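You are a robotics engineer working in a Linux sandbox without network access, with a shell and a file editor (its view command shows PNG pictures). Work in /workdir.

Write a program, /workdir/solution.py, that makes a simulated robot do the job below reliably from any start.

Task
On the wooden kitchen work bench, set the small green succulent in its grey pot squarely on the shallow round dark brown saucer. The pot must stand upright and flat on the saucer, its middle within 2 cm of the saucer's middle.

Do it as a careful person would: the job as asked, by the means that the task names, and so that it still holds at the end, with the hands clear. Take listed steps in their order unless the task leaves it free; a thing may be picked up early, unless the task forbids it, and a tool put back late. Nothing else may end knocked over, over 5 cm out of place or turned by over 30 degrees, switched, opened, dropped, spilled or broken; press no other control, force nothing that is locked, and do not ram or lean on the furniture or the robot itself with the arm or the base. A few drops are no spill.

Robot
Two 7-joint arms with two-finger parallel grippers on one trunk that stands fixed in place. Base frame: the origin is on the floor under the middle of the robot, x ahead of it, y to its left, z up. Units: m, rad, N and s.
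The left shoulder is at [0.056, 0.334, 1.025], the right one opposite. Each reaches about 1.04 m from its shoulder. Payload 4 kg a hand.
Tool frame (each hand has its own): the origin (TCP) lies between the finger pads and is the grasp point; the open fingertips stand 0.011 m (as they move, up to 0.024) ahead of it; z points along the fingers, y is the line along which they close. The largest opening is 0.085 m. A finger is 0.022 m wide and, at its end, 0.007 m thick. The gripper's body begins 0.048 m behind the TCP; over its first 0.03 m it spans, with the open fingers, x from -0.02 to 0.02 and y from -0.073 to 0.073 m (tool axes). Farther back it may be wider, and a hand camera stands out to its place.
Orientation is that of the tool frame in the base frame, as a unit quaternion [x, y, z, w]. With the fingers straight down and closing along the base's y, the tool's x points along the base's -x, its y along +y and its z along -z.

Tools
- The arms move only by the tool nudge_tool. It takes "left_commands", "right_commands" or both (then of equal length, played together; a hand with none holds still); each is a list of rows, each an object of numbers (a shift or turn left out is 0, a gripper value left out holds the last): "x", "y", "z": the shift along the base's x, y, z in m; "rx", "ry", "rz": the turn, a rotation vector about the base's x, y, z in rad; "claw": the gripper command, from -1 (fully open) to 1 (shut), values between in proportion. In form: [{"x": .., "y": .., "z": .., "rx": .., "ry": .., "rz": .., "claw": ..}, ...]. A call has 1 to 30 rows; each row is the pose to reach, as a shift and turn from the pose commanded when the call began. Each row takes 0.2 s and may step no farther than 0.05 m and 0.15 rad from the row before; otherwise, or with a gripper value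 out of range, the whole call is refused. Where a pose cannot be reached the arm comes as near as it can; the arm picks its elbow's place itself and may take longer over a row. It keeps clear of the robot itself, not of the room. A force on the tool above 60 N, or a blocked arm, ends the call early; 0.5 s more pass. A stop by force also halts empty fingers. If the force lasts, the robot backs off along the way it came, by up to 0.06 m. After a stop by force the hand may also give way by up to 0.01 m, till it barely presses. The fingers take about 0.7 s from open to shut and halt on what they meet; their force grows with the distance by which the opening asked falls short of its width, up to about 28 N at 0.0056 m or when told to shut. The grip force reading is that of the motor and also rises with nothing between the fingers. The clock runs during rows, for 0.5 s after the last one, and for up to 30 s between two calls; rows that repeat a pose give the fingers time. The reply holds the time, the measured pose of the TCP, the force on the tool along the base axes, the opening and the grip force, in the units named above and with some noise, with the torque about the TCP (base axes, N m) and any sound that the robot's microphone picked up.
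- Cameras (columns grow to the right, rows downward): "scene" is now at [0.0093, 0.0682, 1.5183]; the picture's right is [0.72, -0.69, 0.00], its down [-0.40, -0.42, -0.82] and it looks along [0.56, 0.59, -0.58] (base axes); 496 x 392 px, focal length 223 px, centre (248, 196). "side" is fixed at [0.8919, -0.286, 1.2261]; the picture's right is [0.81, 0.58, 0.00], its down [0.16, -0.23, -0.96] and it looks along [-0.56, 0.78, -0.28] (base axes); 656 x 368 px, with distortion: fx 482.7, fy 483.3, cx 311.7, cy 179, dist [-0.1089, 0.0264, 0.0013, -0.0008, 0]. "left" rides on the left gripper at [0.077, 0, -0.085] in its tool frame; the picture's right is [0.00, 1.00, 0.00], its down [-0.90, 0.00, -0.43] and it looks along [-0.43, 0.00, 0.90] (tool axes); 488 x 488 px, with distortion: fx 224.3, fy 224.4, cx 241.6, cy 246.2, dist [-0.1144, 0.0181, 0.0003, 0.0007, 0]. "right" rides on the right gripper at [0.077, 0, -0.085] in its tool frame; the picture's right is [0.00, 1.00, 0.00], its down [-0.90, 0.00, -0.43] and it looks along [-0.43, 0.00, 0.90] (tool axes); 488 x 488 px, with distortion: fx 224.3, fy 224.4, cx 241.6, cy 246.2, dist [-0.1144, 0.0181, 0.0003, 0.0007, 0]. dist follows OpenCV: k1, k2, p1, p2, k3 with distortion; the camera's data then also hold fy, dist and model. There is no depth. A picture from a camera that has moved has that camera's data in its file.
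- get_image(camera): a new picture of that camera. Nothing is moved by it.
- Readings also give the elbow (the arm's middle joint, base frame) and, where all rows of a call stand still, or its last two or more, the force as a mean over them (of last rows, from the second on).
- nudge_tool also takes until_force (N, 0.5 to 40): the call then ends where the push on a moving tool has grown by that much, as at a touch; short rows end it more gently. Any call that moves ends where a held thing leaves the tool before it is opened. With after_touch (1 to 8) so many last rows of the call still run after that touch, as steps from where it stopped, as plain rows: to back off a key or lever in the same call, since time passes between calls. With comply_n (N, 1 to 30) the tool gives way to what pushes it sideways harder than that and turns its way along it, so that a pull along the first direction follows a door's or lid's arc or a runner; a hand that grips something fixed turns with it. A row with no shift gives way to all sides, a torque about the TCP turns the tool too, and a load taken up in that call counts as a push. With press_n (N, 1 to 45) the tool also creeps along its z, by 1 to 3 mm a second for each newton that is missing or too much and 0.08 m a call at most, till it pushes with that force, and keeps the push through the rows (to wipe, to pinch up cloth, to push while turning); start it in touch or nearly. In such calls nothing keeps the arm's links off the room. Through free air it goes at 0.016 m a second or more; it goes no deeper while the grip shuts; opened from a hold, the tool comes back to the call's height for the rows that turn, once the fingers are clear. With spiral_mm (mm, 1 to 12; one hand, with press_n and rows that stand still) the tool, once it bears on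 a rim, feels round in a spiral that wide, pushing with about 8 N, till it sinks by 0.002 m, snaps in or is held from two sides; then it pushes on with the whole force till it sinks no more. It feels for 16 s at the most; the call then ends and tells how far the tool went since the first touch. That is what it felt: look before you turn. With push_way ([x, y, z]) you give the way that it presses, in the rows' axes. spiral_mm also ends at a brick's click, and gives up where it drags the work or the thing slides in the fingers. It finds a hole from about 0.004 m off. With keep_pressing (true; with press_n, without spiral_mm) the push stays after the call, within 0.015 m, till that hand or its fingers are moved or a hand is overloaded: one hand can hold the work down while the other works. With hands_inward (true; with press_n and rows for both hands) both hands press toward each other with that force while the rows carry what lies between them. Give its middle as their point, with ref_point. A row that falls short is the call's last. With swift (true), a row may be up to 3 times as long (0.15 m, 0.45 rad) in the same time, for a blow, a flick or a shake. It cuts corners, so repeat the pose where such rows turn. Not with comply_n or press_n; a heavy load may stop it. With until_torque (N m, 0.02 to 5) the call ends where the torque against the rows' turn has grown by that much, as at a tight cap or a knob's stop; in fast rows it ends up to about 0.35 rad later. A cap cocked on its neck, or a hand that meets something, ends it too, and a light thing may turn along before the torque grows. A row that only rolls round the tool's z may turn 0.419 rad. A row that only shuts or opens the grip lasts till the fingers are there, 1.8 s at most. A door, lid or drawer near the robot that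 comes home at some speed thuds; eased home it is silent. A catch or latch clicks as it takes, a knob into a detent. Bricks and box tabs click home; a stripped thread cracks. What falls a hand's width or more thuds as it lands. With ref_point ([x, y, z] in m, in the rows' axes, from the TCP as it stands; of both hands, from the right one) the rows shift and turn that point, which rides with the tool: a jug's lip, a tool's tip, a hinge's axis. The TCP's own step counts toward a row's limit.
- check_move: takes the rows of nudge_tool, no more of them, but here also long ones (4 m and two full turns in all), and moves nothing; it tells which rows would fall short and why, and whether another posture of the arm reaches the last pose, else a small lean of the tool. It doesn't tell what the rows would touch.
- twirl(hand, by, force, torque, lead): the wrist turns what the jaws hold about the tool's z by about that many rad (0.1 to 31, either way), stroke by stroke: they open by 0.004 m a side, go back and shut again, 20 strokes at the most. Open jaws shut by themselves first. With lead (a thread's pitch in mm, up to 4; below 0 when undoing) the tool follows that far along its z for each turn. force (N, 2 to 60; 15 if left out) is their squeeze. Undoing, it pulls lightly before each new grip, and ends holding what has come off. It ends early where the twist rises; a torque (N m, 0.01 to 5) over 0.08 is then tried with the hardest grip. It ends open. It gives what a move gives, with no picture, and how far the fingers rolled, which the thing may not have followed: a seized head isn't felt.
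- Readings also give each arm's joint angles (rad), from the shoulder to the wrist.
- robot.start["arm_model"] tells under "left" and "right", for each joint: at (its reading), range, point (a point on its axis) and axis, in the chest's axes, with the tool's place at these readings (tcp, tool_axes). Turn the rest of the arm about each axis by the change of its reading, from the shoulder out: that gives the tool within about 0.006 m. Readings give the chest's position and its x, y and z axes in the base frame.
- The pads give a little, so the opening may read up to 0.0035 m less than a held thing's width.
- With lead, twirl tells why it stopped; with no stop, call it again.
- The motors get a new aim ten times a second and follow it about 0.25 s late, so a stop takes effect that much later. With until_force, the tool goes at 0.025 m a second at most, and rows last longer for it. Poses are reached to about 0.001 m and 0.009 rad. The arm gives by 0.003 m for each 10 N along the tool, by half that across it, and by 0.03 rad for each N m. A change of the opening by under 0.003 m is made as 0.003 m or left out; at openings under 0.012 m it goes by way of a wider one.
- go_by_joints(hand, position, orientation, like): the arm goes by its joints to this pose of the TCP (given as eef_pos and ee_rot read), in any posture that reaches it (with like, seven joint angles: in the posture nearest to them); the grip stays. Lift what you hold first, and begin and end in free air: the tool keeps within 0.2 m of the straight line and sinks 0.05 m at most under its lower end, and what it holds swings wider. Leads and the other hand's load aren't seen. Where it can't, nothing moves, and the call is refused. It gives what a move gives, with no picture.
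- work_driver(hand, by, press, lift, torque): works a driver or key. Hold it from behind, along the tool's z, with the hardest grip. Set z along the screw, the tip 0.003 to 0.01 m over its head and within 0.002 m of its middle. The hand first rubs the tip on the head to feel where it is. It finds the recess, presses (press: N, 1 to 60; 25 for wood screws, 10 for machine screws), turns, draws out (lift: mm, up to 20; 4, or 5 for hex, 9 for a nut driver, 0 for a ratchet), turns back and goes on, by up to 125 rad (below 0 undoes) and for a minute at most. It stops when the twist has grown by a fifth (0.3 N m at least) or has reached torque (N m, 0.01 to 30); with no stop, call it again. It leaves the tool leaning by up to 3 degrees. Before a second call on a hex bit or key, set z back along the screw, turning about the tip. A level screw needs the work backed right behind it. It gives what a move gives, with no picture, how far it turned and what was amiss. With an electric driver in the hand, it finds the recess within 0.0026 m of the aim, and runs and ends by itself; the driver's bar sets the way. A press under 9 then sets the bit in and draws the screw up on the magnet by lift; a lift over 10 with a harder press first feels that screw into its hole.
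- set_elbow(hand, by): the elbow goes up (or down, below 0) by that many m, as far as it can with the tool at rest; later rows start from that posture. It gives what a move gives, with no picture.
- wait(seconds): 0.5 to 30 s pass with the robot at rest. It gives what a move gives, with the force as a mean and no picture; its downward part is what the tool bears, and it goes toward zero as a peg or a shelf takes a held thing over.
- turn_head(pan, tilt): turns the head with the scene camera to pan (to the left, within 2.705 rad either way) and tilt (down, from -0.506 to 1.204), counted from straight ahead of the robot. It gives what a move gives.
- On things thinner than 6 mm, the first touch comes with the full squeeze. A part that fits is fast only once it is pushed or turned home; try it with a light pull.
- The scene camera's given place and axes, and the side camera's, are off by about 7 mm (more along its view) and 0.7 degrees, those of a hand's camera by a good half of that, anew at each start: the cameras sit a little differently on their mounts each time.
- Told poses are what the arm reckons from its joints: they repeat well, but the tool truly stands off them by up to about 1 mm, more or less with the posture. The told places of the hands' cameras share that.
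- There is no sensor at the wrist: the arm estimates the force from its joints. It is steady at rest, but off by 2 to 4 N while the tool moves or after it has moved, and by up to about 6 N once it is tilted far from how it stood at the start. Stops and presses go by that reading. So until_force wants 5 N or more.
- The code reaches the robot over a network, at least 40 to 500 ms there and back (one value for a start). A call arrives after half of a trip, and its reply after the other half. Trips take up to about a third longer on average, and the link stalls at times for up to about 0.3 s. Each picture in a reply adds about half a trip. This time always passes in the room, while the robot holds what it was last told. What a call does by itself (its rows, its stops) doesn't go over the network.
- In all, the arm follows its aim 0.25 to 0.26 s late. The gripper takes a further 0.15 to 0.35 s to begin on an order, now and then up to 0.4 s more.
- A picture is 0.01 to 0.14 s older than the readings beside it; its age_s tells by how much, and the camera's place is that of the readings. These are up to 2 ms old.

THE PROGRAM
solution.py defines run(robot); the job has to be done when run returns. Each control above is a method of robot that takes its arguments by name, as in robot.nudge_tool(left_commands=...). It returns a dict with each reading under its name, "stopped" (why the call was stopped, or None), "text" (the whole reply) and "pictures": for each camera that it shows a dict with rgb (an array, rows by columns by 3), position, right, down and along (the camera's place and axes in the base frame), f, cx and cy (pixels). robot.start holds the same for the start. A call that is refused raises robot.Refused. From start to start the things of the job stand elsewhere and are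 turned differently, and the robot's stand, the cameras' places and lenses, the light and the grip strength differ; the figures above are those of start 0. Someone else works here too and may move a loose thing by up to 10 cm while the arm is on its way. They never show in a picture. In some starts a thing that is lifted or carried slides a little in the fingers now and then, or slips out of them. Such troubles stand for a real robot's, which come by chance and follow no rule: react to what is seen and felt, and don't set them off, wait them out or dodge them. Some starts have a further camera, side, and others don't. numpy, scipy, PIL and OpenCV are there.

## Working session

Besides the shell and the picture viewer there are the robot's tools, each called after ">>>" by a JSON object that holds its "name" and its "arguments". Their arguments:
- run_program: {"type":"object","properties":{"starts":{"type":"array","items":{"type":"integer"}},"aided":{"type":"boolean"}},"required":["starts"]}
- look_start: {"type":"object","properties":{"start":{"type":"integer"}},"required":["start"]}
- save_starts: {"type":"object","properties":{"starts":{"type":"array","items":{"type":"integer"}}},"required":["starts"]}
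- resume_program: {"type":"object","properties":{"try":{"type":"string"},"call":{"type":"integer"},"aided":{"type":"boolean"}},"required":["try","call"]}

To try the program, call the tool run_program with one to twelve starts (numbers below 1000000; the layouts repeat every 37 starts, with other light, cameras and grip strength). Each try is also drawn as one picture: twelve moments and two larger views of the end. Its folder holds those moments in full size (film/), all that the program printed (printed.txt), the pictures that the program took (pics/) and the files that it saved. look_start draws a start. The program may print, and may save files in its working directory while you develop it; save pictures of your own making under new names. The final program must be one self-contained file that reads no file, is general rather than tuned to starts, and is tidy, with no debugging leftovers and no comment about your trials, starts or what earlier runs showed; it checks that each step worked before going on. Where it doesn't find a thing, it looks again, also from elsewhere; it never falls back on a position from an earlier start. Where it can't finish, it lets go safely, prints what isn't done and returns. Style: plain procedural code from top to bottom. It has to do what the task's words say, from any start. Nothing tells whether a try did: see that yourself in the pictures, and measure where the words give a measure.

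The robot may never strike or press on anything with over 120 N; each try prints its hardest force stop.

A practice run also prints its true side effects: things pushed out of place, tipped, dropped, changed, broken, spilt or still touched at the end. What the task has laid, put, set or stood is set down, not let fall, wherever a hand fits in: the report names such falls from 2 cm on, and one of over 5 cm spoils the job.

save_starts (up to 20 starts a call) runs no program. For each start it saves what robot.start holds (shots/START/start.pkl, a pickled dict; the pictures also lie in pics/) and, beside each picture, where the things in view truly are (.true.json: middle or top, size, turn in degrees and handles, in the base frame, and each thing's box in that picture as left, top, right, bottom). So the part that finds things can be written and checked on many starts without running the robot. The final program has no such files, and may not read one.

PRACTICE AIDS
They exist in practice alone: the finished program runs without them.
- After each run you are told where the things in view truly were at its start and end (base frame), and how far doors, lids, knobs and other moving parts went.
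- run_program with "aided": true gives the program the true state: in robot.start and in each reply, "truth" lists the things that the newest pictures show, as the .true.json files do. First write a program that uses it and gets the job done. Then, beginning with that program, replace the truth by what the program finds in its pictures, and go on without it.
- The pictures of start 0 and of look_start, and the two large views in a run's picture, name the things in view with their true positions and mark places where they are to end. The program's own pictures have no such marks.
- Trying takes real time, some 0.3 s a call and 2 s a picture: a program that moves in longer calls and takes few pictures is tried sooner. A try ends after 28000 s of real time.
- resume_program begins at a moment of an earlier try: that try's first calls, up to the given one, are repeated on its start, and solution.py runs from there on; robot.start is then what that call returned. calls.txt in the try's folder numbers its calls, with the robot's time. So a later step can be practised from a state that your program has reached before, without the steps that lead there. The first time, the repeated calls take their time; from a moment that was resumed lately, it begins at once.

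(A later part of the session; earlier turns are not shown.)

>>> {"name": "run_program", "arguments": {"starts": [20,21,22,23,24,25,26,27,28,29]}}

```text
start 20: the program ran to its end; ended at 78 s after 39 calls; force stops 0; side effects: none; picture: runs/020_start20/film.png
truly, at the start (base frame, m): succulent middle [0.45, 0.743, 0.902], turned 39.0 degrees; small dish middle [0.56, 0.365, 0.86], turned 129.0 degrees; mug middle [0.729, 0.232, 0.895], turned 40.0 degrees; coffee mill crank middle [0.75, 0.267, 1.039], turned to 0.0 degrees (shut 0.0, open 360.0); oil pot middle [0.74, 0.06, 0.868], turned 0.0 degrees; coffee mill hopper middle [0.75, 0.33, 0.969], turned -90.0 degrees; oil mop middle [0.81, 0.105, 0.904], turned 0.0 degrees; coffee mill drawer middle [0.739, 0.33, 0.882], slid to -0.0 (shut 0.0, open 0.065); sesame mortar middle [0.77, -0.11, 0.882], turned 0.0 degrees; coffee mill middle [0.75, 0.33, 0.898], turned -90.0 degrees; fourth bench drawer middle [0.615, -0.118, 0.704], slid to 0.0 (shut 0.0, open 0.4)
truly, at the end (base frame, m): succulent middle [0.561, 0.366, 0.908], turned 0.0 degrees; small dish middle [0.561, 0.367, 0.86], turned 129.0 degrees; coffee mill hopper middle [0.75, 0.33, 0.969], turned -90.0 degrees; kitchen scale tare button middle [0.709, 0.46, 0.869], slid to -0.0 (shut 0.0, open 0.002); coffee mill crank middle [0.75, 0.267, 1.039], turned to 0.0 degrees (shut 0.0, open 360.0); coffee mill drawer middle [0.739, 0.33, 0.882], slid to -0.0 (shut 0.0, open 0.065); coffee mill middle [0.75, 0.33, 0.898], turned -90.0 degrees; mug middle [0.729, 0.232, 0.895], turned 40.0 degrees; kitchen scale middle [0.795, 0.515, 0.859], turned -90.0 degrees; third bench drawer middle [0.615, 0.327, 0.704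], slid to 0.0 (shut 0.0, open 0.4); teapot middle [0.731, 0.746, 0.887], turned 150.0 degrees
truly, parts that move: coffee mill crank turns from 0 (shut) to 360 (open) degrees: 0 at the start, 0 to 0 on the way, 0 at the end; coffee mill drawer slides from 0 (shut) to 65 (open) mm: -0 at the start, -0 to -0 on the way, -0 at the end; fourth bench drawer slides from 0 (shut) to 400 (open) mm: 0 at the start, 0 to 0 on the way, 0 at the end; kitchen scale tare button slides from 0 (shut) to 2 (open) mm: -0 at the start, -0 to -0 on the way, -0 at the end; third bench drawer slides from 0 (shut) to 400 (open) mm: 0 at the start, 0 to 0 on the way, 0 at the end; second bench drawer slides from 0 (shut) to 400 (open) mm: 0 at the start, 0 to 0 on the way, 0 at the end; rice cooker lid release button slides from 0 (shut) to 2 (open) mm: -0 at the start, -0 to -0 on the way, -0 at the end; rice cooker cook button slides from 0 (shut) to 2 (open) mm: -0 at the start, -0 to -0 on the way, -0 at the end
The pot stands 0.3 mm from the saucer's middle and leans by 0.5 degrees.
Done: the pot stands flat in the middle of the saucer.

start 21: the program ran to its end; ended at 72 s after 40 calls; force stops 0; side effects: none; picture: runs/020_start21/film.png
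truly, at the start (base frame, m): succulent middle [0.83, -0.078, 0.902], turned -106.0 degrees; small dish middle [0.666, -0.199, 0.86], turned -97.0 degrees
truly, at the end (base frame, m): succulent middle [0.667, -0.2, 0.908], turned -113.0 degrees; small dish middle [0.667, -0.2, 0.86], turned -97.0 degrees; coffee mill crank middle [0.825, -0.306, 1.039], turned to 0.0 degrees (shut 0.0, open 360.0); mug middle [0.786, -0.316, 0.895], turned -5.0 degrees; coffee mill hopper middle [0.87, -0.262, 0.969], turned -135.0 degrees; coffee mill drawer middle [0.862, -0.254, 0.882], slid to -0.0 (shut 0.0, open 0.065); egg steamer switch middle [0.327, -0.865, 0.91], slid to 0.0 (shut 0.0, open 0.01); coffee mill middle [0.87, -0.262, 0.898], turned -135.0 degrees; oil pot middle [0.672, -0.445, 0.868], turned -45.0 degrees; egg steamer cover middle [0.4, -0.938, 0.992], turned -135.0 degrees; kitchen scale tare button middle [0.933, -0.141, 0.869], slid to -0.0 (shut 0.0, open 0.002); oil mop middle [0.753, -0.463, 0.904], turned -45.0 degrees; third bench drawer middle [0.773, -0.168, 0.704], slid to 0.0 (shut 0.0, open 0.4)
truly, parts that move: takoyaki plate switch slides from 0 (shut) to 10 (open) mm: 0 at the start, 0 to 0 on the way, 0 at the end; coffee mill crank turns from 0 (shut) to 360 (open) degrees: 0 at the start, 0 to 0 on the way, 0 at the end; coffee mill drawer slides from 0 (shut) to 65 (open) mm: -0 at the start, -0 to -0 on the way, -0 at the end; kitchen scale tare button slides from 0 (shut) to 2 (open) mm: -0 at the start, -0 to -0 on the way, -0 at the end; third bench drawer slides from 0 (shut) to 400 (open) mm: 0 at the start, 0 to 0 on the way, 0 at the end; fourth bench drawer slides from 0 (shut) to 400 (open) mm: 0 at the start, 0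 to 0 on the way, 0 at the end; egg steamer switch slides from 0 (shut) to 10 (open) mm: 0 at the start, 0 to 0 on the way, 0 at the end
The pot stands 0.6 mm from the saucer's middle and leans by 0.9 degrees.
Done: the pot stands flat in the middle of the saucer.

start 22: the program ran to its end; ended at 80 s after 37 calls; force stops 0; side effects: none; picture: runs/020_start22/film.png
truly, at the start (base frame, m): succulent middle [0.523, 0.515, 0.902], turned -42.0 degrees; small dish middle [0.518, 0.311, 0.86], turned -117.0 degrees; oil pot middle [0.74, 0.16, 0.868], turned 0.0 degrees; sesame mortar middle [0.77, -0.01, 0.882], turned 0.0 degrees; mug middle [0.729, 0.332, 0.895], turned 40.0 degrees; fourth bench drawer middle [0.615, -0.018, 0.704], slid to 0.0 (shut 0.0, open 0.4); coffee mill crank middle [0.75, 0.367, 1.039], turned to 0.0 degrees (shut 0.0, open 360.0); oil mop middle [0.81, 0.205, 0.904], turned 0.0 degrees; coffee mill hopper middle [0.75, 0.43, 0.969], turned -90.0 degrees
truly, at the end (base frame, m): succulent middle [0.518, 0.311, 0.908], turned -72.0 degrees; small dish middle [0.518, 0.311, 0.86], turned -117.0 degrees; coffee mill crank middle [0.75, 0.367, 1.039], turned to 0.0 degrees (shut 0.0, open 360.0); coffee mill hopper middle [0.75, 0.43, 0.969], turned -90.0 degrees; mug middle [0.729, 0.332, 0.895], turned 40.0 degrees; coffee mill drawer middle [0.739, 0.43, 0.882], slid to -0.0 (shut 0.0, open 0.065); coffee mill middle [0.75, 0.43, 0.898], turned -90.0 degrees; third bench drawer middle [0.615, 0.427, 0.704], slid to 0.0 (shut 0.0, open 0.4); oil pot middle [0.74, 0.16, 0.868], turned 0.0 degrees
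truly, parts that move: fourth bench drawer slides from 0 (shut) to 400 (open) mm: 0 at the start, 0 to 0 on the way, 0 at the end; coffee mill crank turns from 0 (shut) to 360 (open) degrees: 0 at the start, 0 to 0 on the way, 0 at the end; coffee mill drawer slides from 0 (shut) to 65 (open) mm: -0 at the start, -0 to -0 on the way, -0 at the end; kitchen scale tare button slides from 0 (shut) to 2 (open) mm: -0 at the start, -0 to -0 on the way, -0 at the end; third bench drawer slides from 0 (shut) to 400 (open) mm: 0 at the start, 0 to 0 on the way, 0 at the end; second bench drawer slides from 0 (shut) to 400 (open) mm: 0 at the start, 0 to 0 on the way, 0 at the end
The pot stands 1.6 mm from the saucer's middle and leans by 0.6 degrees.
Done: the pot stands flat in the middle of the saucer.

start 23: the program ran to its end; ended at 85 s after 42 calls; force stops 0; side effects: none; picture: runs/020_start23/film.png
truly, at the start (base frame, m): succulent middle [0.485, 0.657, 0.902], turned 14.0 degrees; small dish middle [0.516, 0.454, 0.86], turned 25.0 degrees; kitchen scale tare button middle [0.709, 0.51, 0.869], slid to -0.0 (shut 0.0, open 0.002); coffee mill hopper middle [0.75, 0.38, 0.969], turned -90.0 degrees; coffee mill crank middle [0.75, 0.317, 1.039], turned to 0.0 degrees (shut 0.0, open 360.0); coffee mill drawer middle [0.739, 0.38, 0.882], slid to -0.0 (shut 0.0, open 0.065); coffee mill middle [0.75, 0.38, 0.898], turned -90.0 degrees
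truly, at the end (base frame, m): succulent middle [0.516, 0.453, 0.908], turned -5.0 degrees; small dish middle [0.517, 0.453, 0.86], turned 25.0 degrees; kitchen scale tare button middle [0.709, 0.51, 0.869], slid to -0.0 (shut 0.0, open 0.002); coffee mill hopper middle [0.75, 0.38, 0.969], turned -90.0 degrees; coffee mill crank middle [0.75, 0.317, 1.039], turned to 0.0 degrees (shut 0.0, open 360.0); coffee mill drawer middle [0.739, 0.38, 0.882], slid to -0.0 (shut 0.0, open 0.065); coffee mill middle [0.75, 0.38, 0.898], turned -90.0 degrees; mug middle [0.729, 0.282, 0.895], turned 40.0 degrees; kitchen scale middle [0.795, 0.565, 0.859], turned -90.0 degrees
truly, parts that move: kitchen scale tare button slides from 0 (shut) to 2 (open) mm: -0 at the start, -0 to -0 on the way, -0 at the end; coffee mill crank turns from 0 (shut) to 360 (open) degrees: 0 at the start, 0 to 0 on the way, 0 at the end; coffee mill drawer slides from 0 (shut) to 65 (open) mm: -0 at the start, -0 to -0 on the way, -0 at the end; second bench drawer slides from 0 (shut) to 400 (open) mm: 0 at the start, 0 to 0 on the way, 0 at the end; third bench drawer slides from 0 (shut) to 400 (open) mm: 0 at the start, 0 to 0 on the way, 0 at the end
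The pot stands 0.6 mm from the saucer's middle and leans by 0.8 degrees.
Done: the pot stands flat in the middle of the saucer.

start 24: the program ran to its end; ended at 91 s after 44 calls; force stops 0; side effects: none; picture: runs/020_start24/film.png
truly, at the start (base frame, m): succulent middle [1.009, 0.124, 0.902], turned -115.0 degrees; small dish middle [0.67, -0.221, 0.86], turned 44.0 degrees; coffee mill crank middle [0.79, -0.412, 1.039], turned to 0.0 degrees (shut 0.0, open 360.0)
truly, at the end (base frame, m): succulent middle [0.671, -0.223, 0.908], turned -142.0 degrees; small dish middle [0.671, -0.223, 0.86], turned 45.0 degrees; coffee mill crank middle [0.79, -0.412, 1.039], turned to 0.0 degrees (shut 0.0, open 360.0); coffee mill hopper middle [0.834, -0.368, 0.969], turned -135.0 degrees; mug middle [0.75, -0.422, 0.895], turned -5.0 degrees; coffee mill drawer middle [0.826, -0.36, 0.882], slid to -0.0 (shut 0.0, open 0.065); coffee mill middle [0.834, -0.368, 0.898], turned -135.0 degrees; kitchen scale tare button middle [0.897, -0.247, 0.869], slid to -0.0 (shut 0.0, open 0.002); third bench drawer middle [0.737, -0.274, 0.704], slid to 0.0 (shut 0.0, open 0.4)
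truly, parts that move: coffee mill crank turns from 0 (shut) to 360 (open) degrees: 0 at the start, 0 to 0 on the way, 0 at the end; coffee mill drawer slides from 0 (shut) to 65 (open) mm: -0 at the start, -0 to -0 on the way, -0 at the end; kitchen scale tare button slides from 0 (shut) to 2 (open) mm: -0 at the start, -0 to -0 on the way, -0 at the end; third bench drawer slides from 0 (shut) to 400 (open) mm: 0 at the start, 0 to 0 on the way, 0 at the end; second bench drawer slides from 0 (shut) to 400 (open) mm: 0 at the start, 0 to 0 on the way, 0 at the end; rice cooker cook button slides from 0 (shut) to 2 (open) mm: -0 at the start, -0 to -0 on the way, -0 at the end; rice cooker lid release button slides from 0 (shut) to 2 (open) mm: -0 at the start, -0 to -0 on the way, -0 at the end; rice cooker menu button slides from 0 (shut) to 2 (open) mm: -0 at the start, -0 to -0 on the way, -0 at the end
The arm does not lift the pot here.
The pot stands 1.3 mm from the saucer's middle and leans by 0.5 degrees.
Done: the pot stands flat in the middle of the saucer.

start 25: the program ran to its end; ended at 78 s after 37 calls; force stops 0; side effects: none; picture: runs/020_start25/film.png
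truly, at the start (base frame, m): succulent middle [0.865, 0.167, 0.902], turned 171.0 degrees; small dish middle [0.678, -0.034, 0.86], turned -98.0 degrees
truly, at the end (base frame, m): succulent middle [0.679, -0.035, 0.908], turned 154.0 degrees; small dish middle [0.679, -0.035, 0.86], turned -98.0 degrees; egg steamer switch middle [0.292, -0.9, 0.91], slid to 0.0 (shut 0.0, open 0.01); egg steamer cover middle [0.365, -0.973, 0.992], turned -135.0 degrees; coffee mill crank middle [0.79, -0.341, 1.039], turned to 0.0 degrees (shut 0.0, open 360.0); coffee mill hopper middle [0.835, -0.297, 0.969], turned -135.0 degrees; kitchen scale tare button middle [0.897, -0.176, 0.869], slid to -0.0 (shut 0.0, open 0.002); coffee mill drawer middle [0.827, -0.289, 0.882], slid to -0.0 (shut 0.0, open 0.065)
truly, parts that move: takoyaki plate switch slides from 0 (shut) to 10 (open) mm: 0 at the start, 0 to 0 on the way, 0 at the end; coffee mill crank turns from 0 (shut) to 360 (open) degrees: 0 at the start, 0 to 0 on the way, 0 at the end; coffee mill drawer slides from 0 (shut) to 65 (open) mm: -0 at the start, -0 to -0 on the way, -0 at the end; kitchen scale tare button slides from 0 (shut) to 2 (open) mm: -0 at the start, -0 to -0 on the way, -0 at the end; second bench drawer slides from 0 (shut) to 400 (open) mm: 0 at the start, 0 to 0 on the way, 0 at the end; third bench drawer slides from 0 (shut) to 400 (open) mm: 0 at the start, 0 to 0 on the way, 0 at the end; rice cooker lid release button slides from 0 (shut) to 2 (open) mm: -0 at the start, -0 to -0 on the way, -0 at the end; rice cooker cook button slides from 0 (shut) to 2 (open) mm: -0 at the start, -0 to -0 on the way, -0 at the end
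The pot stands 0.4 mm from the saucer's middle and leans by 1.0 degrees.
Done: the pot stands flat in the middle of the saucer.

start 26: the program ran to its end; ended at 93 s after 42 calls; force stops 0; side effects: none; picture: runs/020_start26/film.png
truly, at the start (base frame, m): succulent middle [0.964, 0.154, 0.902], turned 34.0 degrees; small dish middle [0.757, -0.068, 0.86], turned -91.0 degrees; coffee mill crank middle [0.79, -0.341, 1.039], turned to 0.0 degrees (shut 0.0, open 360.0); mug middle [0.751, -0.351, 0.895], turned -5.0 degrees; coffee mill hopper middle [0.835, -0.297, 0.969], turned -135.0 degrees
truly, at the end (base frame, m): succulent middle [0.758, -0.069, 0.908], turned 22.0 degrees; small dish middle [0.759, -0.069, 0.86], turned -92.0 degrees; coffee mill hopper middle [0.835, -0.297, 0.969], turned -135.0 degrees; coffee mill crank middle [0.79, -0.341, 1.039], turned to 0.0 degrees (shut 0.0, open 360.0); kitchen scale tare button middle [0.897, -0.176, 0.869], slid to -0.0 (shut 0.0, open 0.002); egg steamer switch middle [0.292, -0.9, 0.91], slid to 0.0 (shut 0.0, open 0.01); coffee mill drawer middle [0.827, -0.289, 0.882], slid to -0.0 (shut 0.0, open 0.065); coffee mill middle [0.835, -0.297, 0.898], turned -135.0 degrees; mug middle [0.751, -0.351, 0.895], turned -5.0 degrees; egg steamer cover middle [0.365, -0.973, 0.992], turned -135.0 degrees; third bench drawer middle [0.737, -0.203, 0.704], slid to 0.0 (shut 0.0, open 0.4); kitchen scale middle [0.997, -0.198, 0.859], turned -135.0 degrees
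truly, parts that move: coffee mill crank turns from 0 (shut) to 360 (open) degrees: 0 at the start, 0 to 0 on the way, 0 at the end; takoyaki plate switch slides from 0 (shut) to 10 (open) mm: 0 at the start, 0 to 0 on the way, 0 at the end; kitchen scale tare button slides from 0 (shut) to 2 (open) mm: -0 at the start, -0 to -0 on the way, -0 at the end; coffee mill drawer slides from 0 (shut) to 65 (open) mm: -0 at the start, -0 to -0 on the way, -0 at the end; third bench drawer slides from 0 (shut) to 400 (open) mm: 0 at the start, 0 to 0 on the way, 0 at the end; second bench drawer slides from 0 (shut) to 400 (open) mm: 0 at the start, 0 to 0 on the way, 0 at the end; rice cooker cook button slides from 0 (shut) to 2 (open) mm: -0 at the start, -0 to -0 on the way, -0 at the end; rice cooker lid release button slides from 0 (shut) to 2 (open) mm: -0 at the start, -0 to -0 on the way, -0 at the end
The pot stands 0.1 mm from the saucer's middle and leans by 1.7 degrees.
Done: the pot stands flat in the middle of the saucer.

start 27: the program ran to its end; ended at 83 s after 41 calls; force stops 0; side effects: none; picture: runs/020_start27/film.png
truly, at the start (base frame, m): succulent middle [0.495, 0.702, 0.902], turned 33.0 degrees; small dish middle [0.525, 0.277, 0.86], turned -102.0 degrees; kitchen scale tare button middle [0.709, 0.51, 0.869], slid to -0.0 (shut 0.0, open 0.002)
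truly, at the end (base frame, m): succulent middle [0.525, 0.277, 0.908], turned -19.0 degrees; small dish middle [0.526, 0.277, 0.86], turned -102.0 degrees; coffee mill crank middle [0.75, 0.317, 1.039], turned to 0.0 degrees (shut 0.0, open 360.0); coffee mill hopper middle [0.75, 0.38, 0.969], turned -90.0 degrees; mug middle [0.729, 0.282, 0.895], turned 40.0 degrees; coffee mill drawer middle [0.739, 0.38, 0.882], slid to -0.0 (shut 0.0, open 0.065); coffee mill middle [0.75, 0.38, 0.898], turned -90.0 degrees; kitchen scale tare button middle [0.709, 0.51, 0.869], slid to -0.0 (shut 0.0, open 0.002); third bench drawer middle [0.615, 0.377, 0.704], slid to 0.0 (shut 0.0, open 0.4); oil pot middle [0.74, 0.11, 0.868], turned 0.0 degrees
truly, parts that move: kitchen scale tare button slides from 0 (shut) to 2 (open) mm: -0 at the start, -0 to -0 on the way, -0 at the end; coffee mill crank turns from 0 (shut) to 360 (open) degrees: 0 at the start, 0 to 0 on the way, 0 at the end; coffee mill drawer slides from 0 (shut) to 65 (open) mm: -0 at the start, -0 to -0 on the way, -0 at the end; third bench drawer slides from 0 (shut) to 400 (open) mm: 0 at the start, 0 to 0 on the way, 0 at the end; second bench drawer slides from 0 (shut) to 400 (open) mm: 0 at the start, 0 to 0 on the way, 0 at the end; rice cooker cook button slides from 0 (shut) to 2 (open) mm: -0 at the start, -0 to -0 on the way, -0 at the end; rice cooker lid release button slides from 0 (shut) to 2 (open) mm: -0 at the start, -0 to -0 on the way, -0 at the end; rice cooker menu button slides from 0 (shut) to 2 (open) mm: -0 at the start, -0 to -0 on the way, -0 at the end
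The pot stands 0.6 mm from the saucer's middle and leans by 0.5 degrees.
Done: the pot stands flat in the middle of the saucer.

start 28: the program ran to its end; ended at 77 s after 37 calls; force stops 0; side effects: none; picture: runs/020_start28/film.png
truly, at the start (base frame, m): succulent middle [0.897, 0.185, 0.902], turned 64.0 degrees; small dish middle [0.738, -0.002, 0.86], turned 55.0 degrees
truly, at the end (base frame, m): succulent middle [0.739, -0.003, 0.908], turned 49.0 degrees; small dish middle [0.739, -0.002, 0.86], turned 56.0 degrees; egg steamer switch middle [0.292, -0.9, 0.91], slid to 0.0 (shut 0.0, open 0.01); kitchen scale tare button middle [0.897, -0.176, 0.869], slid to -0.0 (shut 0.0, open 0.002); coffee mill hopper middle [0.834, -0.297, 0.969], turned -135.0 degrees; egg steamer cover middle [0.365, -0.973, 0.992], turned -135.0 degrees; coffee mill crank middle [0.79, -0.341, 1.039], turned to 0.0 degrees (shut 0.0, open 360.0); coffee mill drawer middle [0.826, -0.289, 0.882], slid to -0.0 (shut 0.0, open 0.065); coffee mill middle [0.834, -0.297, 0.898], turned -135.0 degrees
truly, parts that move: coffee mill crank turns from 0 (shut) to 360 (open) degrees: 0 at the start, 0 to 0 on the way, 0 at the end; takoyaki plate switch slides from 0 (shut) to 10 (open) mm: 0 at the start, 0 to 0 on the way, 0 at the end; kitchen scale tare button slides from 0 (shut) to 2 (open) mm: -0 at the start, -0 to -0 on the way, -0 at the end; coffee mill drawer slides from 0 (shut) to 65 (open) mm: -0 at the start, -0 to -0 on the way, -0 at the end; second bench drawer slides from 0 (shut) to 400 (open) mm: 0 at the start, 0 to 0 on the way, 0 at the end; rice cooker lid release button slides from 0 (shut) to 2 (open) mm: -0 at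 the start, -0 to -0 on the way, -0 at the end; rice cooker cook button slides from 0 (shut) to 2 (open) mm: -0 at the start, -0 to -0 on the way, -0 at the end; rice cooker menu button slides from 0 (shut) to 2 (open) mm: -0 at the start, -0 to -0 on the way, -0 at the end
The pot stands 0.7 mm from the saucer's middle and leans by 1.6 degrees.
Done: the pot stands flat in the middle of the saucer.

start 29: the program ran to its end; ended at 145 s after 77 calls; force stops 0; side effects: none; picture: runs/020_start29/film.png
truly, at the start (base frame, m): succulent middle [0.894, 0.2, 0.902], turned 152.0 degrees; small dish middle [0.762, -0.102, 0.86], turned -15.0 degrees
truly, at the end (base frame, m): succulent middle [0.763, -0.103, 0.908], turned 129.0 degrees; small dish middle [0.763, -0.103, 0.86], turned -15.0 degrees; coffee mill crank middle [0.79, -0.341, 1.039], turned to 0.0 degrees (shut 0.0, open 360.0); coffee mill hopper middle [0.835, -0.297, 0.969], turned -135.0 degrees; kitchen scale tare button middle [0.897, -0.176, 0.869], slid to -0.0 (shut 0.0, open 0.002); coffee mill drawer middle [0.827, -0.289, 0.882], slid to -0.0 (shut 0.0, open 0.065); coffee mill middle [0.835, -0.297, 0.898], turned -135.0 degrees; mug middle [0.751, -0.351, 0.895], turned -5.0 degrees; egg steamer switch middle [0.292, -0.9, 0.91], slid to 0.0 (shut 0.0, open 0.01); egg steamer cover middle [0.365, -0.973, 0.992], turned -135.0 degrees; third bench drawer middle [0.737, -0.203, 0.704], slid to 0.0 (shut 0.0, open 0.4); kitchen scale middle [0.997, -0.198, 0.859], turned -135.0 degrees
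truly, parts that move: takoyaki plate switch slides from 0 (shut) to 10 (open) mm: 0 at the start, 0 to 0 on the way, 0 at the end; coffee mill crank turns from 0 (shut) to 360 (open) degrees: 0 at the start, 0 to 0 on the way, 0 at the end; kitchen scale tare button slides from 0 (shut) to 2 (open) mm: -0 at the start, -0 to -0 on the way, -0 at the end; coffee mill drawer slides from 0 (shut) to 65 (open) mm: -0 at the start, -0 to -0 on the way, -0 at the end; third bench drawer slides from 0 (shut) to 400 (open) mm: 0 at the start, 0 to 0 on the way, 0 at the end; second bench drawer slides from 0 (shut) to 400 (open) mm: 0 at the start, 0 to 0 on the way, 0 at the end; rice cooker lid release button slides from 0 (shut) to 2 (open) mm: -0 at the start, -0 to -0 on the way, -0 at the end; rice cooker cook button slides from 0 (shut) to 2 (open) mm: -0 at the start, -0 to -0 on the way, -0 at the end
The pot has slid in the fingers.
The pot has slid in the fingers.
The pot stands 1.1 mm from the saucer's middle and leans by 1.1 degrees.
Done: the pot stands flat in the middle of the saucer.
```

```bash
cd /workdir && ls runs/020_start20 runs/020_start20/pics runs/020_start20/film | head -70 && python3 - <<'E'
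import glob,cv2,numpy as np
ims=[]
for s in range(20,30):
    fs=sorted(f for f in glob.glob(f'runs/020_start{s}/pics/*.png') if 'left' in f or 'right' in f)
    im=cv2.imread(fs[-1]); im=cv2.resize(im[60:380,84:404],(300,300))
    cv2.putText(im,str(s),(5,20),0,0.7,(0,255,255),2); ims.append(im)
cv2.imwrite('/tmp/ends.png',np.vstack([np.hstack(ims[:5]),np.hstack(ims[5:])]))
E
```

```text
runs/020_start20:
calls.txt
film
film.png
pics
printed.txt
solution.py

runs/020_start20/film:
00_0s.png
01_7s.png
02_13s.png
03_29s.png
04_36s.png
05_42s.png
06_48s.png
07_54s.png
08_60s.png
09_72s.png
10_78s.png
11_78s.png

runs/020_start20/pics:
000_left.json
000_left.png
000_right.json
000_right.png
000_scene.json
000_scene.png
000_side.json
000_side.png
006_scene.json
006_scene.png
009_left.json
009_left.png
011_left.json
011_left.png
014_left.json
014_left.png
016_left.json
016_left.png
018_left.json
018_left.png
021_left.json
021_left.png
025_left.json
025_left.png
027_left.json
027_left.png
030_left.json
030_left.png
032_left.json
032_left.png
035_left.json
035_left.png
037_left.json
037_left.png
039_left.json
039_left.png
042_left.json
042_left.png
048_left.json
048_left.png
```

View /tmp/ends.png

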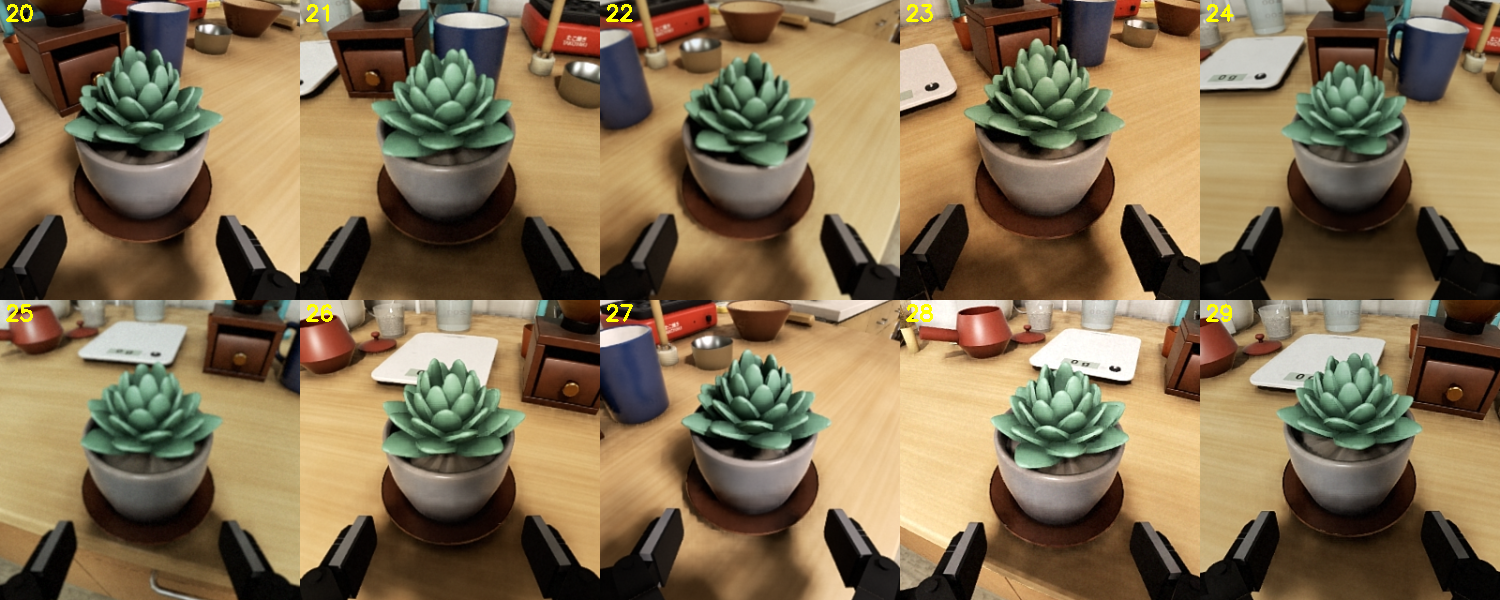

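View /workdir/runs/020_start29/film.png

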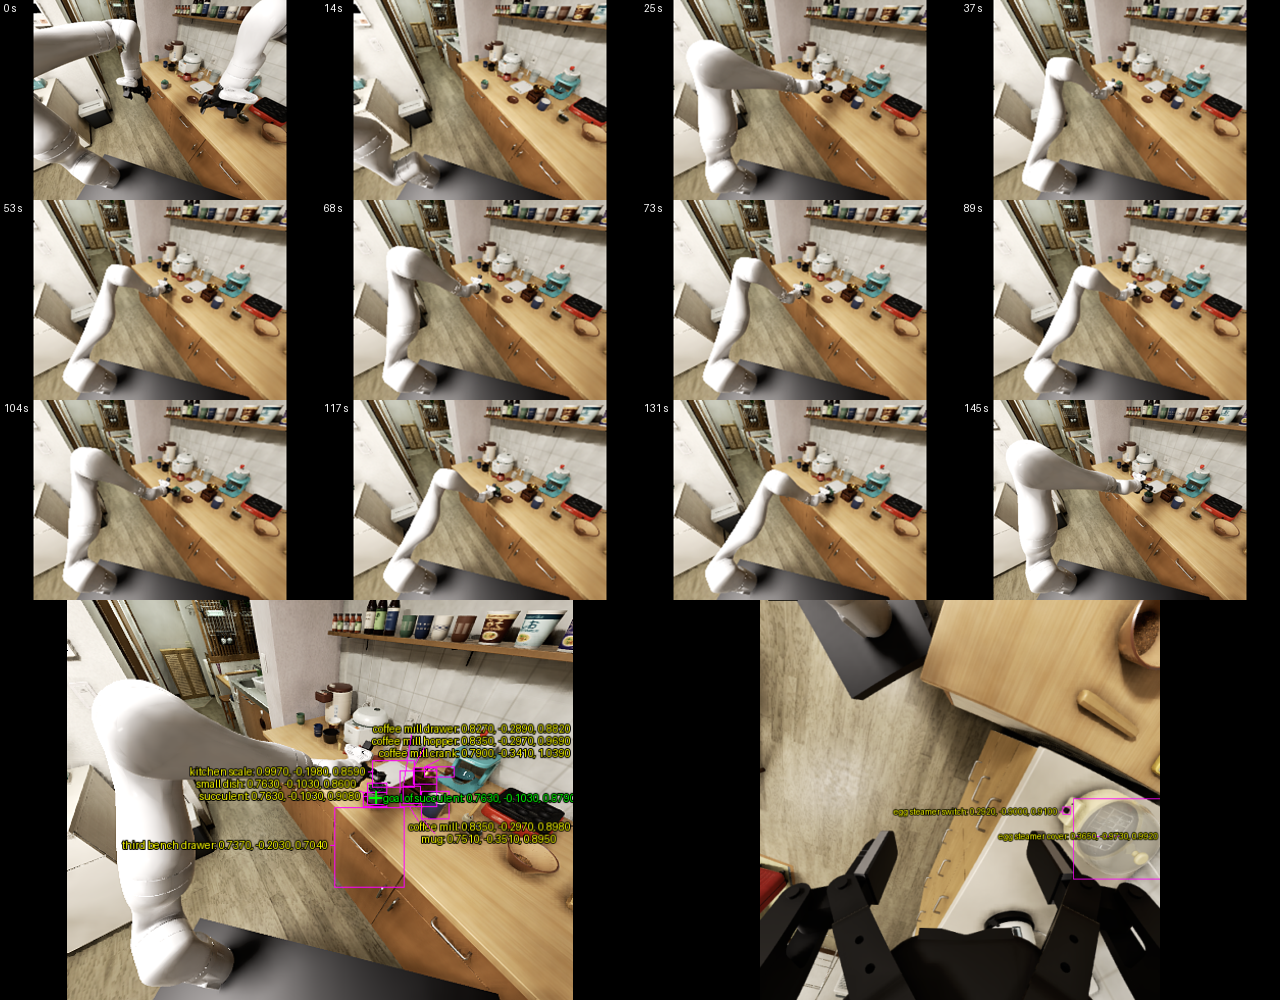

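>>> {"name": "run_program", "arguments": {"starts": [30,31,32,33,34,35,36]}}

```text
start 30: the program ran to its end; ended at 86 s after 39 calls; force stops 0; side effects: none; picture: runs/021_start30/film.png
truly, at the start (base frame, m): succulent middle [0.957, 0.218, 0.902], turned 118.0 degrees; small dish middle [0.725, -0.032, 0.86], turned -44.0 degrees; coffee mill crank middle [0.825, -0.306, 1.039], turned to 0.0 degrees (shut 0.0, open 360.0); mug middle [0.786, -0.316, 0.895], turned -5.0 degrees
truly, at the end (base frame, m): succulent middle [0.726, -0.032, 0.908], turned 97.0 degrees; small dish middle [0.726, -0.032, 0.86], turned -44.0 degrees; egg steamer switch middle [0.328, -0.865, 0.91], slid to 0.0 (shut 0.0, open 0.01); coffee mill crank middle [0.825, -0.306, 1.039], turned to 0.0 degrees (shut 0.0, open 360.0); coffee mill hopper middle [0.87, -0.261, 0.969], turned -135.0 degrees; kitchen scale tare button middle [0.933, -0.14, 0.869], slid to -0.0 (shut 0.0, open 0.002); egg steamer cover middle [0.401, -0.937, 0.992], turned -135.0 degrees; coffee mill drawer middle [0.862, -0.253, 0.882], slid to -0.0 (shut 0.0, open 0.065); mug middle [0.786, -0.316, 0.895], turned -5.0 degrees; coffee mill middle [0.87, -0.261, 0.898], turned -135.0 degrees
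truly, parts that move: coffee mill crank turns from 0 (shut) to 360 (open) degrees: 0 at the start, 0 to 0 on the way, 0 at the end; takoyaki plate switch slides from 0 (shut) to 10 (open) mm: 0 at the start, 0 to 0 on the way, 0 at the end; kitchen scale tare button slides from 0 (shut) to 2 (open) mm: -0 at the start, -0 to -0 on the way, -0 at the end; coffee mill drawer slides from 0 (shut) to 65 (open) mm: -0 at the start, -0 to -0 on the way, -0 at the end; second bench drawer slides from 0 (shut) to 400 (open) mm: 0 at the start, 0 to 0 on the way, 0 at the end; rice cooker lid release button slides from 0 (shut) to 2 (open) mm: -0 at the start, -0 to -0 on the way, -0 at the end; rice cooker cook button slides from 0 (shut) to 2 (open) mm: -0 at the start, -0 to -0 on the way, -0 at the end; rice cooker menu button slides from 0 (shut) to 2 (open) mm: -0 at the start, -0 to -0 on the way, -0 at the end
The pot stands 1.4 mm from the saucer's middle and leans by 0.9 degrees.
Done: the pot stands flat in the middle of the saucer.

start 31: the program ran to its end; ended at 74 s after 39 calls; force stops 0; side effects: none; picture: runs/021_start31/film.png
truly, at the start (base frame, m): succulent middle [0.754, 0.175, 0.902], turned 166.0 degrees; small dish middle [0.703, -0.182, 0.86], turned 69.0 degrees
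truly, at the end (base frame, m): succulent middle [0.703, -0.182, 0.908], turned 126.0 degrees; small dish middle [0.704, -0.182, 0.86], turned 69.0 degrees; kitchen scale tare button middle [0.909, -0.14, 0.869], slid to -0.0 (shut 0.0, open 0.002); coffee mill hopper middle [0.95, -0.27, 0.969], turned -90.0 degrees; coffee mill crank middle [0.95, -0.333, 1.039], turned to 0.0 degrees (shut 0.0, open 360.0); coffee mill drawer middle [0.939, -0.27, 0.882], slid to -0.0 (shut 0.0, open 0.065); coffee mill middle [0.95, -0.27, 0.898], turned -90.0 degrees; kitchen scale middle [0.995, -0.085, 0.859], turned -90.0 degrees
truly, parts that move: living room light switch turns from -5 (shut) to 5 (open) degrees: 5 at the start, 5 to 5 on the way, 5 at the end; door phone street door button slides from 0 (shut) to 2 (open) mm: -0 at the start, -0 to -0 on the way, -0 at the end; coffee mill crank turns from 0 (shut) to 360 (open) degrees: 0 at the start, 0 to 0 on the way, 0 at the end; coffee mill drawer slides from 0 (shut) to 65 (open) mm: -0 at the start, -0 to -0 on the way, -0 at the end; kitchen scale tare button slides from 0 (shut) to 2 (open) mm: -0 at the start, -0 to -0 on the way, -0 at the end; second bench drawer slides from 0 (shut) to 400 (open) mm: 0 at the start, 0 to 0 on the way, 0 at the end; rice cooker cook button slides from 0 (shut) to 2 (open) mm: -0 at the start, -0 to -0 on the way, -0 at the end; rice cooker lid release button slides from 0 (shut) to 2 (open) mm: -0 at the start, -0 to -0 on the way, -0 at the end
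The pot stands 0.4 mm from the saucer's middle and leans by 1.8 degrees.
Done: the pot stands flat in the middle of the saucer.

start 32: the program ran to its end; ended at 83 s after 47 calls; force stops 0; side effects: none; picture: runs/021_start32/film.png
truly, at the start (base frame, m): succulent middle [0.908, 0.191, 0.902], turned 143.0 degrees; small dish middle [0.872, -0.019, 0.86], turned 102.0 degrees; coffee mill crank middle [0.79, -0.341, 1.039], turned to 0.0 degrees (shut 0.0, open 360.0); mug middle [0.751, -0.351, 0.895], turned -5.0 degrees; coffee mill hopper middle [0.835, -0.297, 0.969], turned -135.0 degrees
truly, at the end (base frame, m): succulent middle [0.874, -0.019, 0.908], turned 131.0 degrees; small dish middle [0.874, -0.019, 0.86], turned 102.0 degrees; kitchen scale tare button middle [0.897, -0.176, 0.869], slid to -0.0 (shut 0.0, open 0.002); coffee mill hopper middle [0.835, -0.297, 0.969], turned -135.0 degrees; coffee mill crank middle [0.79, -0.341, 1.039], turned to 0.0 degrees (shut 0.0, open 360.0); egg steamer switch middle [0.292, -0.9, 0.91], slid to 0.0 (shut 0.0, open 0.01); coffee mill drawer middle [0.827, -0.289, 0.882], slid to -0.0 (shut 0.0, open 0.065); coffee mill middle [0.835, -0.297, 0.898], turned -135.0 degrees; kitchen scale middle [0.997, -0.198, 0.859], turned -135.0 degrees; teapot middle [1.115, 0.011, 0.887], turned 105.0 degrees; egg steamer cover middle [0.365, -0.973, 0.992], turned -135.0 degrees; mug middle [0.751, -0.351, 0.895], turned -5.0 degrees
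truly, parts that move: coffee mill crank turns from 0 (shut) to 360 (open) degrees: 0 at the start, 0 to 0 on the way, 0 at the end; kitchen scale tare button slides from 0 (shut) to 2 (open) mm: -0 at the start, -0 to -0 on the way, -0 at the end; coffee mill drawer slides from 0 (shut) to 65 (open) mm: -0 at the start, -0 to -0 on the way, -0 at the end; second bench drawer slides from 0 (shut) to 400 (open) mm: 0 at the start, 0 to 0 on the way, 0 at the end; rice cooker lid release button slides from 0 (shut) to 2 (open) mm: -0 at the start, -0 to -0 on the way, -0 at the end; rice cooker cook button slides from 0 (shut) to 2 (open) mm: -0 at the start, -0 to -0 on the way, -0 at the end; rice cooker menu button slides from 0 (shut) to 2 (open) mm: -0 at the start, -0 to -0 on the way, -0 at the end; rice cooker cancel button slides from 0 (shut) to 2 (open) mm: -0 at the start, -0 to -0 on the way, -0 at the end
The pot stands 1.3 mm from the saucer's middle and leans by 3.0 degrees.
The pot stands 0.5 mm from the saucer's middle and leans by 2.1 degrees.
Done: the pot stands flat in the middle of the saucer.

start 33: the program ran to its end; ended at 82 s after 35 calls; force stops 0; side effects: none; picture: runs/021_start33/film.png
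truly, at the start (base frame, m): succulent middle [0.837, 0.001, 0.902], turned -148.0 degrees; small dish middle [0.655, -0.11, 0.86], turned 136.0 degrees; coffee mill crank middle [0.755, -0.377, 1.039], turned to 0.0 degrees (shut 0.0, open 360.0); mug middle [0.715, -0.387, 0.895], turned -5.0 degrees; oil pot middle [0.601, -0.516, 0.868], turned -45.0 degrees; coffee mill hopper middle [0.799, -0.332, 0.969], turned -135.0 degrees; oil mop middle [0.683, -0.534, 0.904], turned -45.0 degrees; coffee mill drawer middle [0.791, -0.324, 0.882], slid to -0.0 (shut 0.0, open 0.065); coffee mill middle [0.799, -0.332, 0.898], turned -135.0 degrees; sesame mortar middle [0.502, -0.657, 0.882], turned -45.0 degrees
truly, at the end (base frame, m): succulent middle [0.657, -0.111, 0.908], turned -161.0 degrees; small dish middle [0.657, -0.111, 0.86], turned 136.0 degrees; egg steamer switch middle [0.257, -0.935, 0.91], slid to 0.0 (shut 0.0, open 0.01); coffee mill crank middle [0.755, -0.377, 1.039], turned to 0.0 degrees (shut 0.0, open 360.0); coffee mill hopper middle [0.799, -0.332, 0.969], turned -135.0 degrees; kitchen scale tare button middle [0.862, -0.211, 0.869], slid to -0.0 (shut 0.0, open 0.002); coffee mill drawer middle [0.791, -0.324, 0.882], slid to -0.0 (shut 0.0, open 0.065); egg steamer cover middle [0.33, -1.008, 0.992], turned -135.0 degrees; mug middle [0.715, -0.387, 0.895], turned -5.0 degrees; coffee mill middle [0.799, -0.332, 0.898], turned -135.0 degrees; wooden pestle middle [0.414, -0.782, 0.864], turned 43.0 degrees
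truly, parts that move: coffee mill crank turns from 0 (shut) to 360 (open) degrees: 0 at the start, 0 to 0 on the way, 0 at the end; coffee mill drawer slides from 0 (shut) to 65 (open) mm: -0 at the start, -0 to -0 on the way, -0 at the end; takoyaki plate switch slides from 0 (shut) to 10 (open) mm: 0 at the start, 0 to 0 on the way, 0 at the end; kitchen scale tare button slides from 0 (shut) to 2 (open) mm: -0 at the start, -0 to -0 on the way, -0 at the end; third bench drawer slides from 0 (shut) to 400 (open) mm: 0 at the start, 0 to 0 on the way, 0 at the end; second bench drawer slides from 0 (shut) to 400 (open) mm: 0 at the start, 0 to 0 on the way, 0 at the end; rice cooker cook button slides from 0 (shut) to 2 (open) mm: -0 at the start, -0 to -0 on the way, -0 at the end; egg steamer switch slides from 0 (shut) to 10 (open) mm: 0 at the start, 0 to 0 on the way, 0 at the end
The pot stands 0.2 mm from the saucer's middle and leans by 0.4 degrees.
Done: the pot stands flat in the middle of the saucer.

start 34: the program ran to its end; ended at 152 s after 79 calls; force stops 0; side effects: none; picture: runs/021_start34/film.png
truly, at the start (base frame, m): succulent middle [0.923, 0.074, 0.902], turned 50.0 degrees; small dish middle [0.745, 0.024, 0.86], turned 27.0 degrees; coffee mill crank middle [0.79, -0.341, 1.039], turned to 0.0 degrees (shut 0.0, open 360.0); mug middle [0.751, -0.351, 0.895], turned -5.0 degrees
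truly, at the end (base frame, m): succulent middle [0.746, 0.024, 0.908], turned 42.0 degrees; small dish middle [0.746, 0.024, 0.86], turned 27.0 degrees; egg steamer switch middle [0.292, -0.9, 0.91], slid to 0.0 (shut 0.0, open 0.01); egg steamer cover middle [0.365, -0.973, 0.992], turned -135.0 degrees; kitchen scale tare button middle [0.897, -0.176, 0.869], slid to -0.0 (shut 0.0, open 0.002); coffee mill hopper middle [0.835, -0.297, 0.969], turned -135.0 degrees; coffee mill crank middle [0.79, -0.341, 1.039], turned to 0.0 degrees (shut 0.0, open 360.0)
truly, parts that move: coffee mill crank turns from 0 (shut) to 360 (open) degrees: 0 at the start, 0 to 0 on the way, 0 at the end; takoyaki plate switch slides from 0 (shut) to 10 (open) mm: 0 at the start, 0 to 0 on the way, 0 at the end; kitchen scale tare button slides from 0 (shut) to 2 (open) mm: -0 at the start, -0 to -0 on the way, -0 at the end; second bench drawer slides from 0 (shut) to 400 (open) mm: 0 at the start, 0 to 0 on the way, 0 at the end; coffee mill drawer slides from 0 (shut) to 65 (open) mm: -0 at the start, -0 to -0 on the way, -0 at the end; third bench drawer slides from 0 (shut) to 400 (open) mm: 0 at the start, 0 to 0 on the way, 0 at the end; rice cooker cook button slides from 0 (shut) to 2 (open) mm: -0 at the start, -0 to -0 on the way, -0 at the end; rice cooker lid release button slides from 0 (shut) to 2 (open) mm: -0 at the start, -0 to -0 on the way, -0 at the end
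The pot has slid in the fingers.
The pot has slid in the fingers.
The pot stands 0.2 mm from the saucer's middle and leans by 0.5 degrees.
Done: the pot stands flat in the middle of the saucer.

start 35: the program ran to its end; ended at 89 s after 48 calls; force stops 0; side effects: none; picture: runs/021_start35/film.png
truly, at the start (base frame, m): succulent middle [0.804, 0.241, 0.902], turned -103.0 degrees; small dish middle [0.823, -0.268, 0.86], turned -97.0 degrees
truly, at the end (base frame, m): succulent middle [0.823, -0.268, 0.908], turned -136.0 degrees; small dish middle [0.823, -0.268, 0.86], turned -97.0 degrees; coffee mill crank middle [1.0, -0.283, 1.039], turned to 0.0 degrees (shut 0.0, open 360.0); coffee mill hopper middle [1.0, -0.22, 0.969], turned -90.0 degrees; mug middle [0.979, -0.318, 0.895], turned 40.0 degrees; coffee mill drawer middle [0.989, -0.22, 0.882], slid to -0.0 (shut 0.0, open 0.065); coffee mill middle [1.0, -0.22, 0.898], turned -90.0 degrees; kitchen scale tare button middle [0.959, -0.09, 0.869], slid to -0.0 (shut 0.0, open 0.002); oil pot middle [0.99, -0.49, 0.868], turned 0.0 degrees; third bench drawer middle [0.865, -0.223, 0.704], slid to 0.0 (shut 0.0, open 0.4); oil mop middle [1.06, -0.445, 0.904], turned 0.0 degrees
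truly, parts that move: coffee mill crank turns from 0 (shut) to 360 (open) degrees: 0 at the start, 0 to 0 on the way, 0 at the end; coffee mill drawer slides from 0 (shut) to 65 (open) mm: -0 at the start, -0 to -0 on the way, -0 at the end; kitchen scale tare button slides from 0 (shut) to 2 (open) mm: -0 at the start, -0 to -0 on the way, -0 at the end; third bench drawer slides from 0 (shut) to 400 (open) mm: 0 at the start, 0 to 0 on the way, 0 at the end; rice cooker cook button slides from 0 (shut) to 2 (open) mm: -0 at the start, -0 to -0 on the way, -0 at the end; rice cooker lid release button slides from 0 (shut) to 2 (open) mm: -0 at the start, -0 to -0 on the way, -0 at the end; second bench drawer slides from 0 (shut) to 400 (open) mm: 0 at the start, 0 to 0 on the way, 0 at the end; rice cooker menu button slides from 0 (shut) to 2 (open) mm: -0 at the start, -0 to -0 on the way, -0 at the end
The pot stands 0.6 mm from the saucer's middle and leans by 0.4 degrees.
Done: the pot stands flat in the middle of the saucer.

start 36: the program ran to its end; ended at 97 s after 54 calls; force stops 0; side effects: none; picture: runs/021_start36/film.png
truly, at the start (base frame, m): succulent middle [0.772, 0.07, 0.902], turned -60.0 degrees; small dish middle [0.682, -0.052, 0.86], turned -10.0 degrees
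truly, at the end (base frame, m): succulent middle [0.683, -0.052, 0.908], turned -74.0 degrees; small dish middle [0.683, -0.053, 0.86], turned -10.0 degrees; egg steamer switch middle [0.328, -0.865, 0.91], slid to 0.0 (shut 0.0, open 0.01); coffee mill crank middle [0.825, -0.306, 1.039], turned to 0.0 degrees (shut 0.0, open 360.0); coffee mill hopper middle [0.87, -0.261, 0.969], turned -135.0 degrees; egg steamer cover middle [0.401, -0.937, 0.992], turned -135.0 degrees; mug middle [0.786, -0.316, 0.895], turned -5.0 degrees; coffee mill drawer middle [0.862, -0.253, 0.882], slid to -0.0 (shut 0.0, open 0.065); kitchen scale tare button middle [0.933, -0.14, 0.869], slid to -0.0 (shut 0.0, open 0.002); coffee mill middle [0.87, -0.261, 0.898], turned -135.0 degrees
truly, parts that move: takoyaki plate switch slides from 0 (shut) to 10 (open) mm: 0 at the start, 0 to 0 on the way, 0 at the end; coffee mill crank turns from 0 (shut) to 360 (open) degrees: 0 at the start, 0 to 0 on the way, 0 at the end; coffee mill drawer slides from 0 (shut) to 65 (open) mm: -0 at the start, -0 to -0 on the way, -0 at the end; kitchen scale tare button slides from 0 (shut) to 2 (open) mm: -0 at the start, -0 to -0 on the way, -0 at the end; third bench drawer slides from 0 (shut) to 400 (open) mm: 0 at the start, 0 to 0 on the way, 0 at the end; second bench drawer slides from 0 (shut) to 400 (open) mm: 0 at the start, 0 to 0 on the way, 0 at the end; egg steamer switch slides from 0 (shut) to 10 (open) mm: 0 at the start, 0 to 0 on the way, 0 at the end
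The pot has slid in the fingers.
The pot stands 1.0 mm from the saucer's middle and leans by 1.0 degrees.
Done: the pot stands flat in the middle of the saucer.
```

```bash
cd /workdir && tail -22 runs/021_start32/calls.txt | cut -c1-200 && python3 - <<'E'
import glob,cv2,numpy as np
ims=[]
for s in range(30,37):
    fs=sorted(f for f in glob.glob(f'runs/021_start{s}/pics/*.png') if 'left' in f or 'right' in f)
    im=cv2.imread(fs[-1]); im=cv2.resize(im[60:380,84:404],(360,360))
    cv2.putText(im,str(s),(5,20),0,0.7,(0,255,255),2); ims.append(im)
fs=sorted(f for f in glob.glob(f'runs/021_start32/pics/*.png') if 'left' in f or 'right' in f); print(fs)
im=cv2.imread(fs[-7]); im=cv2.resize(im[60:380,84:404],(360,360)); cv2.putText(im,'32 first check',(5,20),0,0.7,(0,255,255),2); ims.append(im)
cv2.imwrite('/tmp/ends.png',np.vstack([np.hstack(ims[:4]),np.hstack(ims[4:])]))
E
```

```text
26 52.0 s nudge_tool
27 52.2 s get_image
28 54.1 s nudge_tool
29 54.2 s get_image
30 56.0 s nudge_tool
31 59.5 s nudge_tool
32 60.8 s nudge_tool
33 63.9 s nudge_tool
34 64.0 s get_image
35 67.5 s nudge_tool
36 68.7 s nudge_tool
37 68.8 s get_image
38 71.5 s nudge_tool
39 71.6 s get_image
40 73.5 s nudge_tool
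41 73.6 s get_image
42 76.3 s nudge_tool
43 76.5 s get_image
44 79.0 s nudge_tool
45 79.2 s get_image
46 79.5 s get_image
47 82.6 s nudge_tool
['runs/021_start32/pics/000_left.png', 'runs/021_start32/pics/000_right.png', 'runs/021_start32/pics/009_left.png', 'runs/021_start32/pics/011_left.png', 'runs/021_start32/pics/014_left.png', 'runs/021_start32/pics/016_left.png', 'runs/021_start32/pics/018_left.png', 'runs/021_start32/pics/021_left.png', 'runs/021_start32/pics/025_left.png', 'runs/021_start32/pics/027_left.png', 'runs/021_start32/pics/030_left.png', 'runs/021_start32/pics/032_left.png', 'runs/021_start32/pics/034_left.png', 'runs/021_start32/pics/037_left.png', 'runs/021_start32/pics/043_left.png', 'runs/021_start32/pics/047_left.png', 'runs/021_start32/pics/049_left.png', 'runs/021_start32/pics/052_left.png', 'runs/021_start32/pics/054_left.png', 'runs/021_start32/pics/057_left.png', 'runs/021_start32/pics/058_left.png']
```

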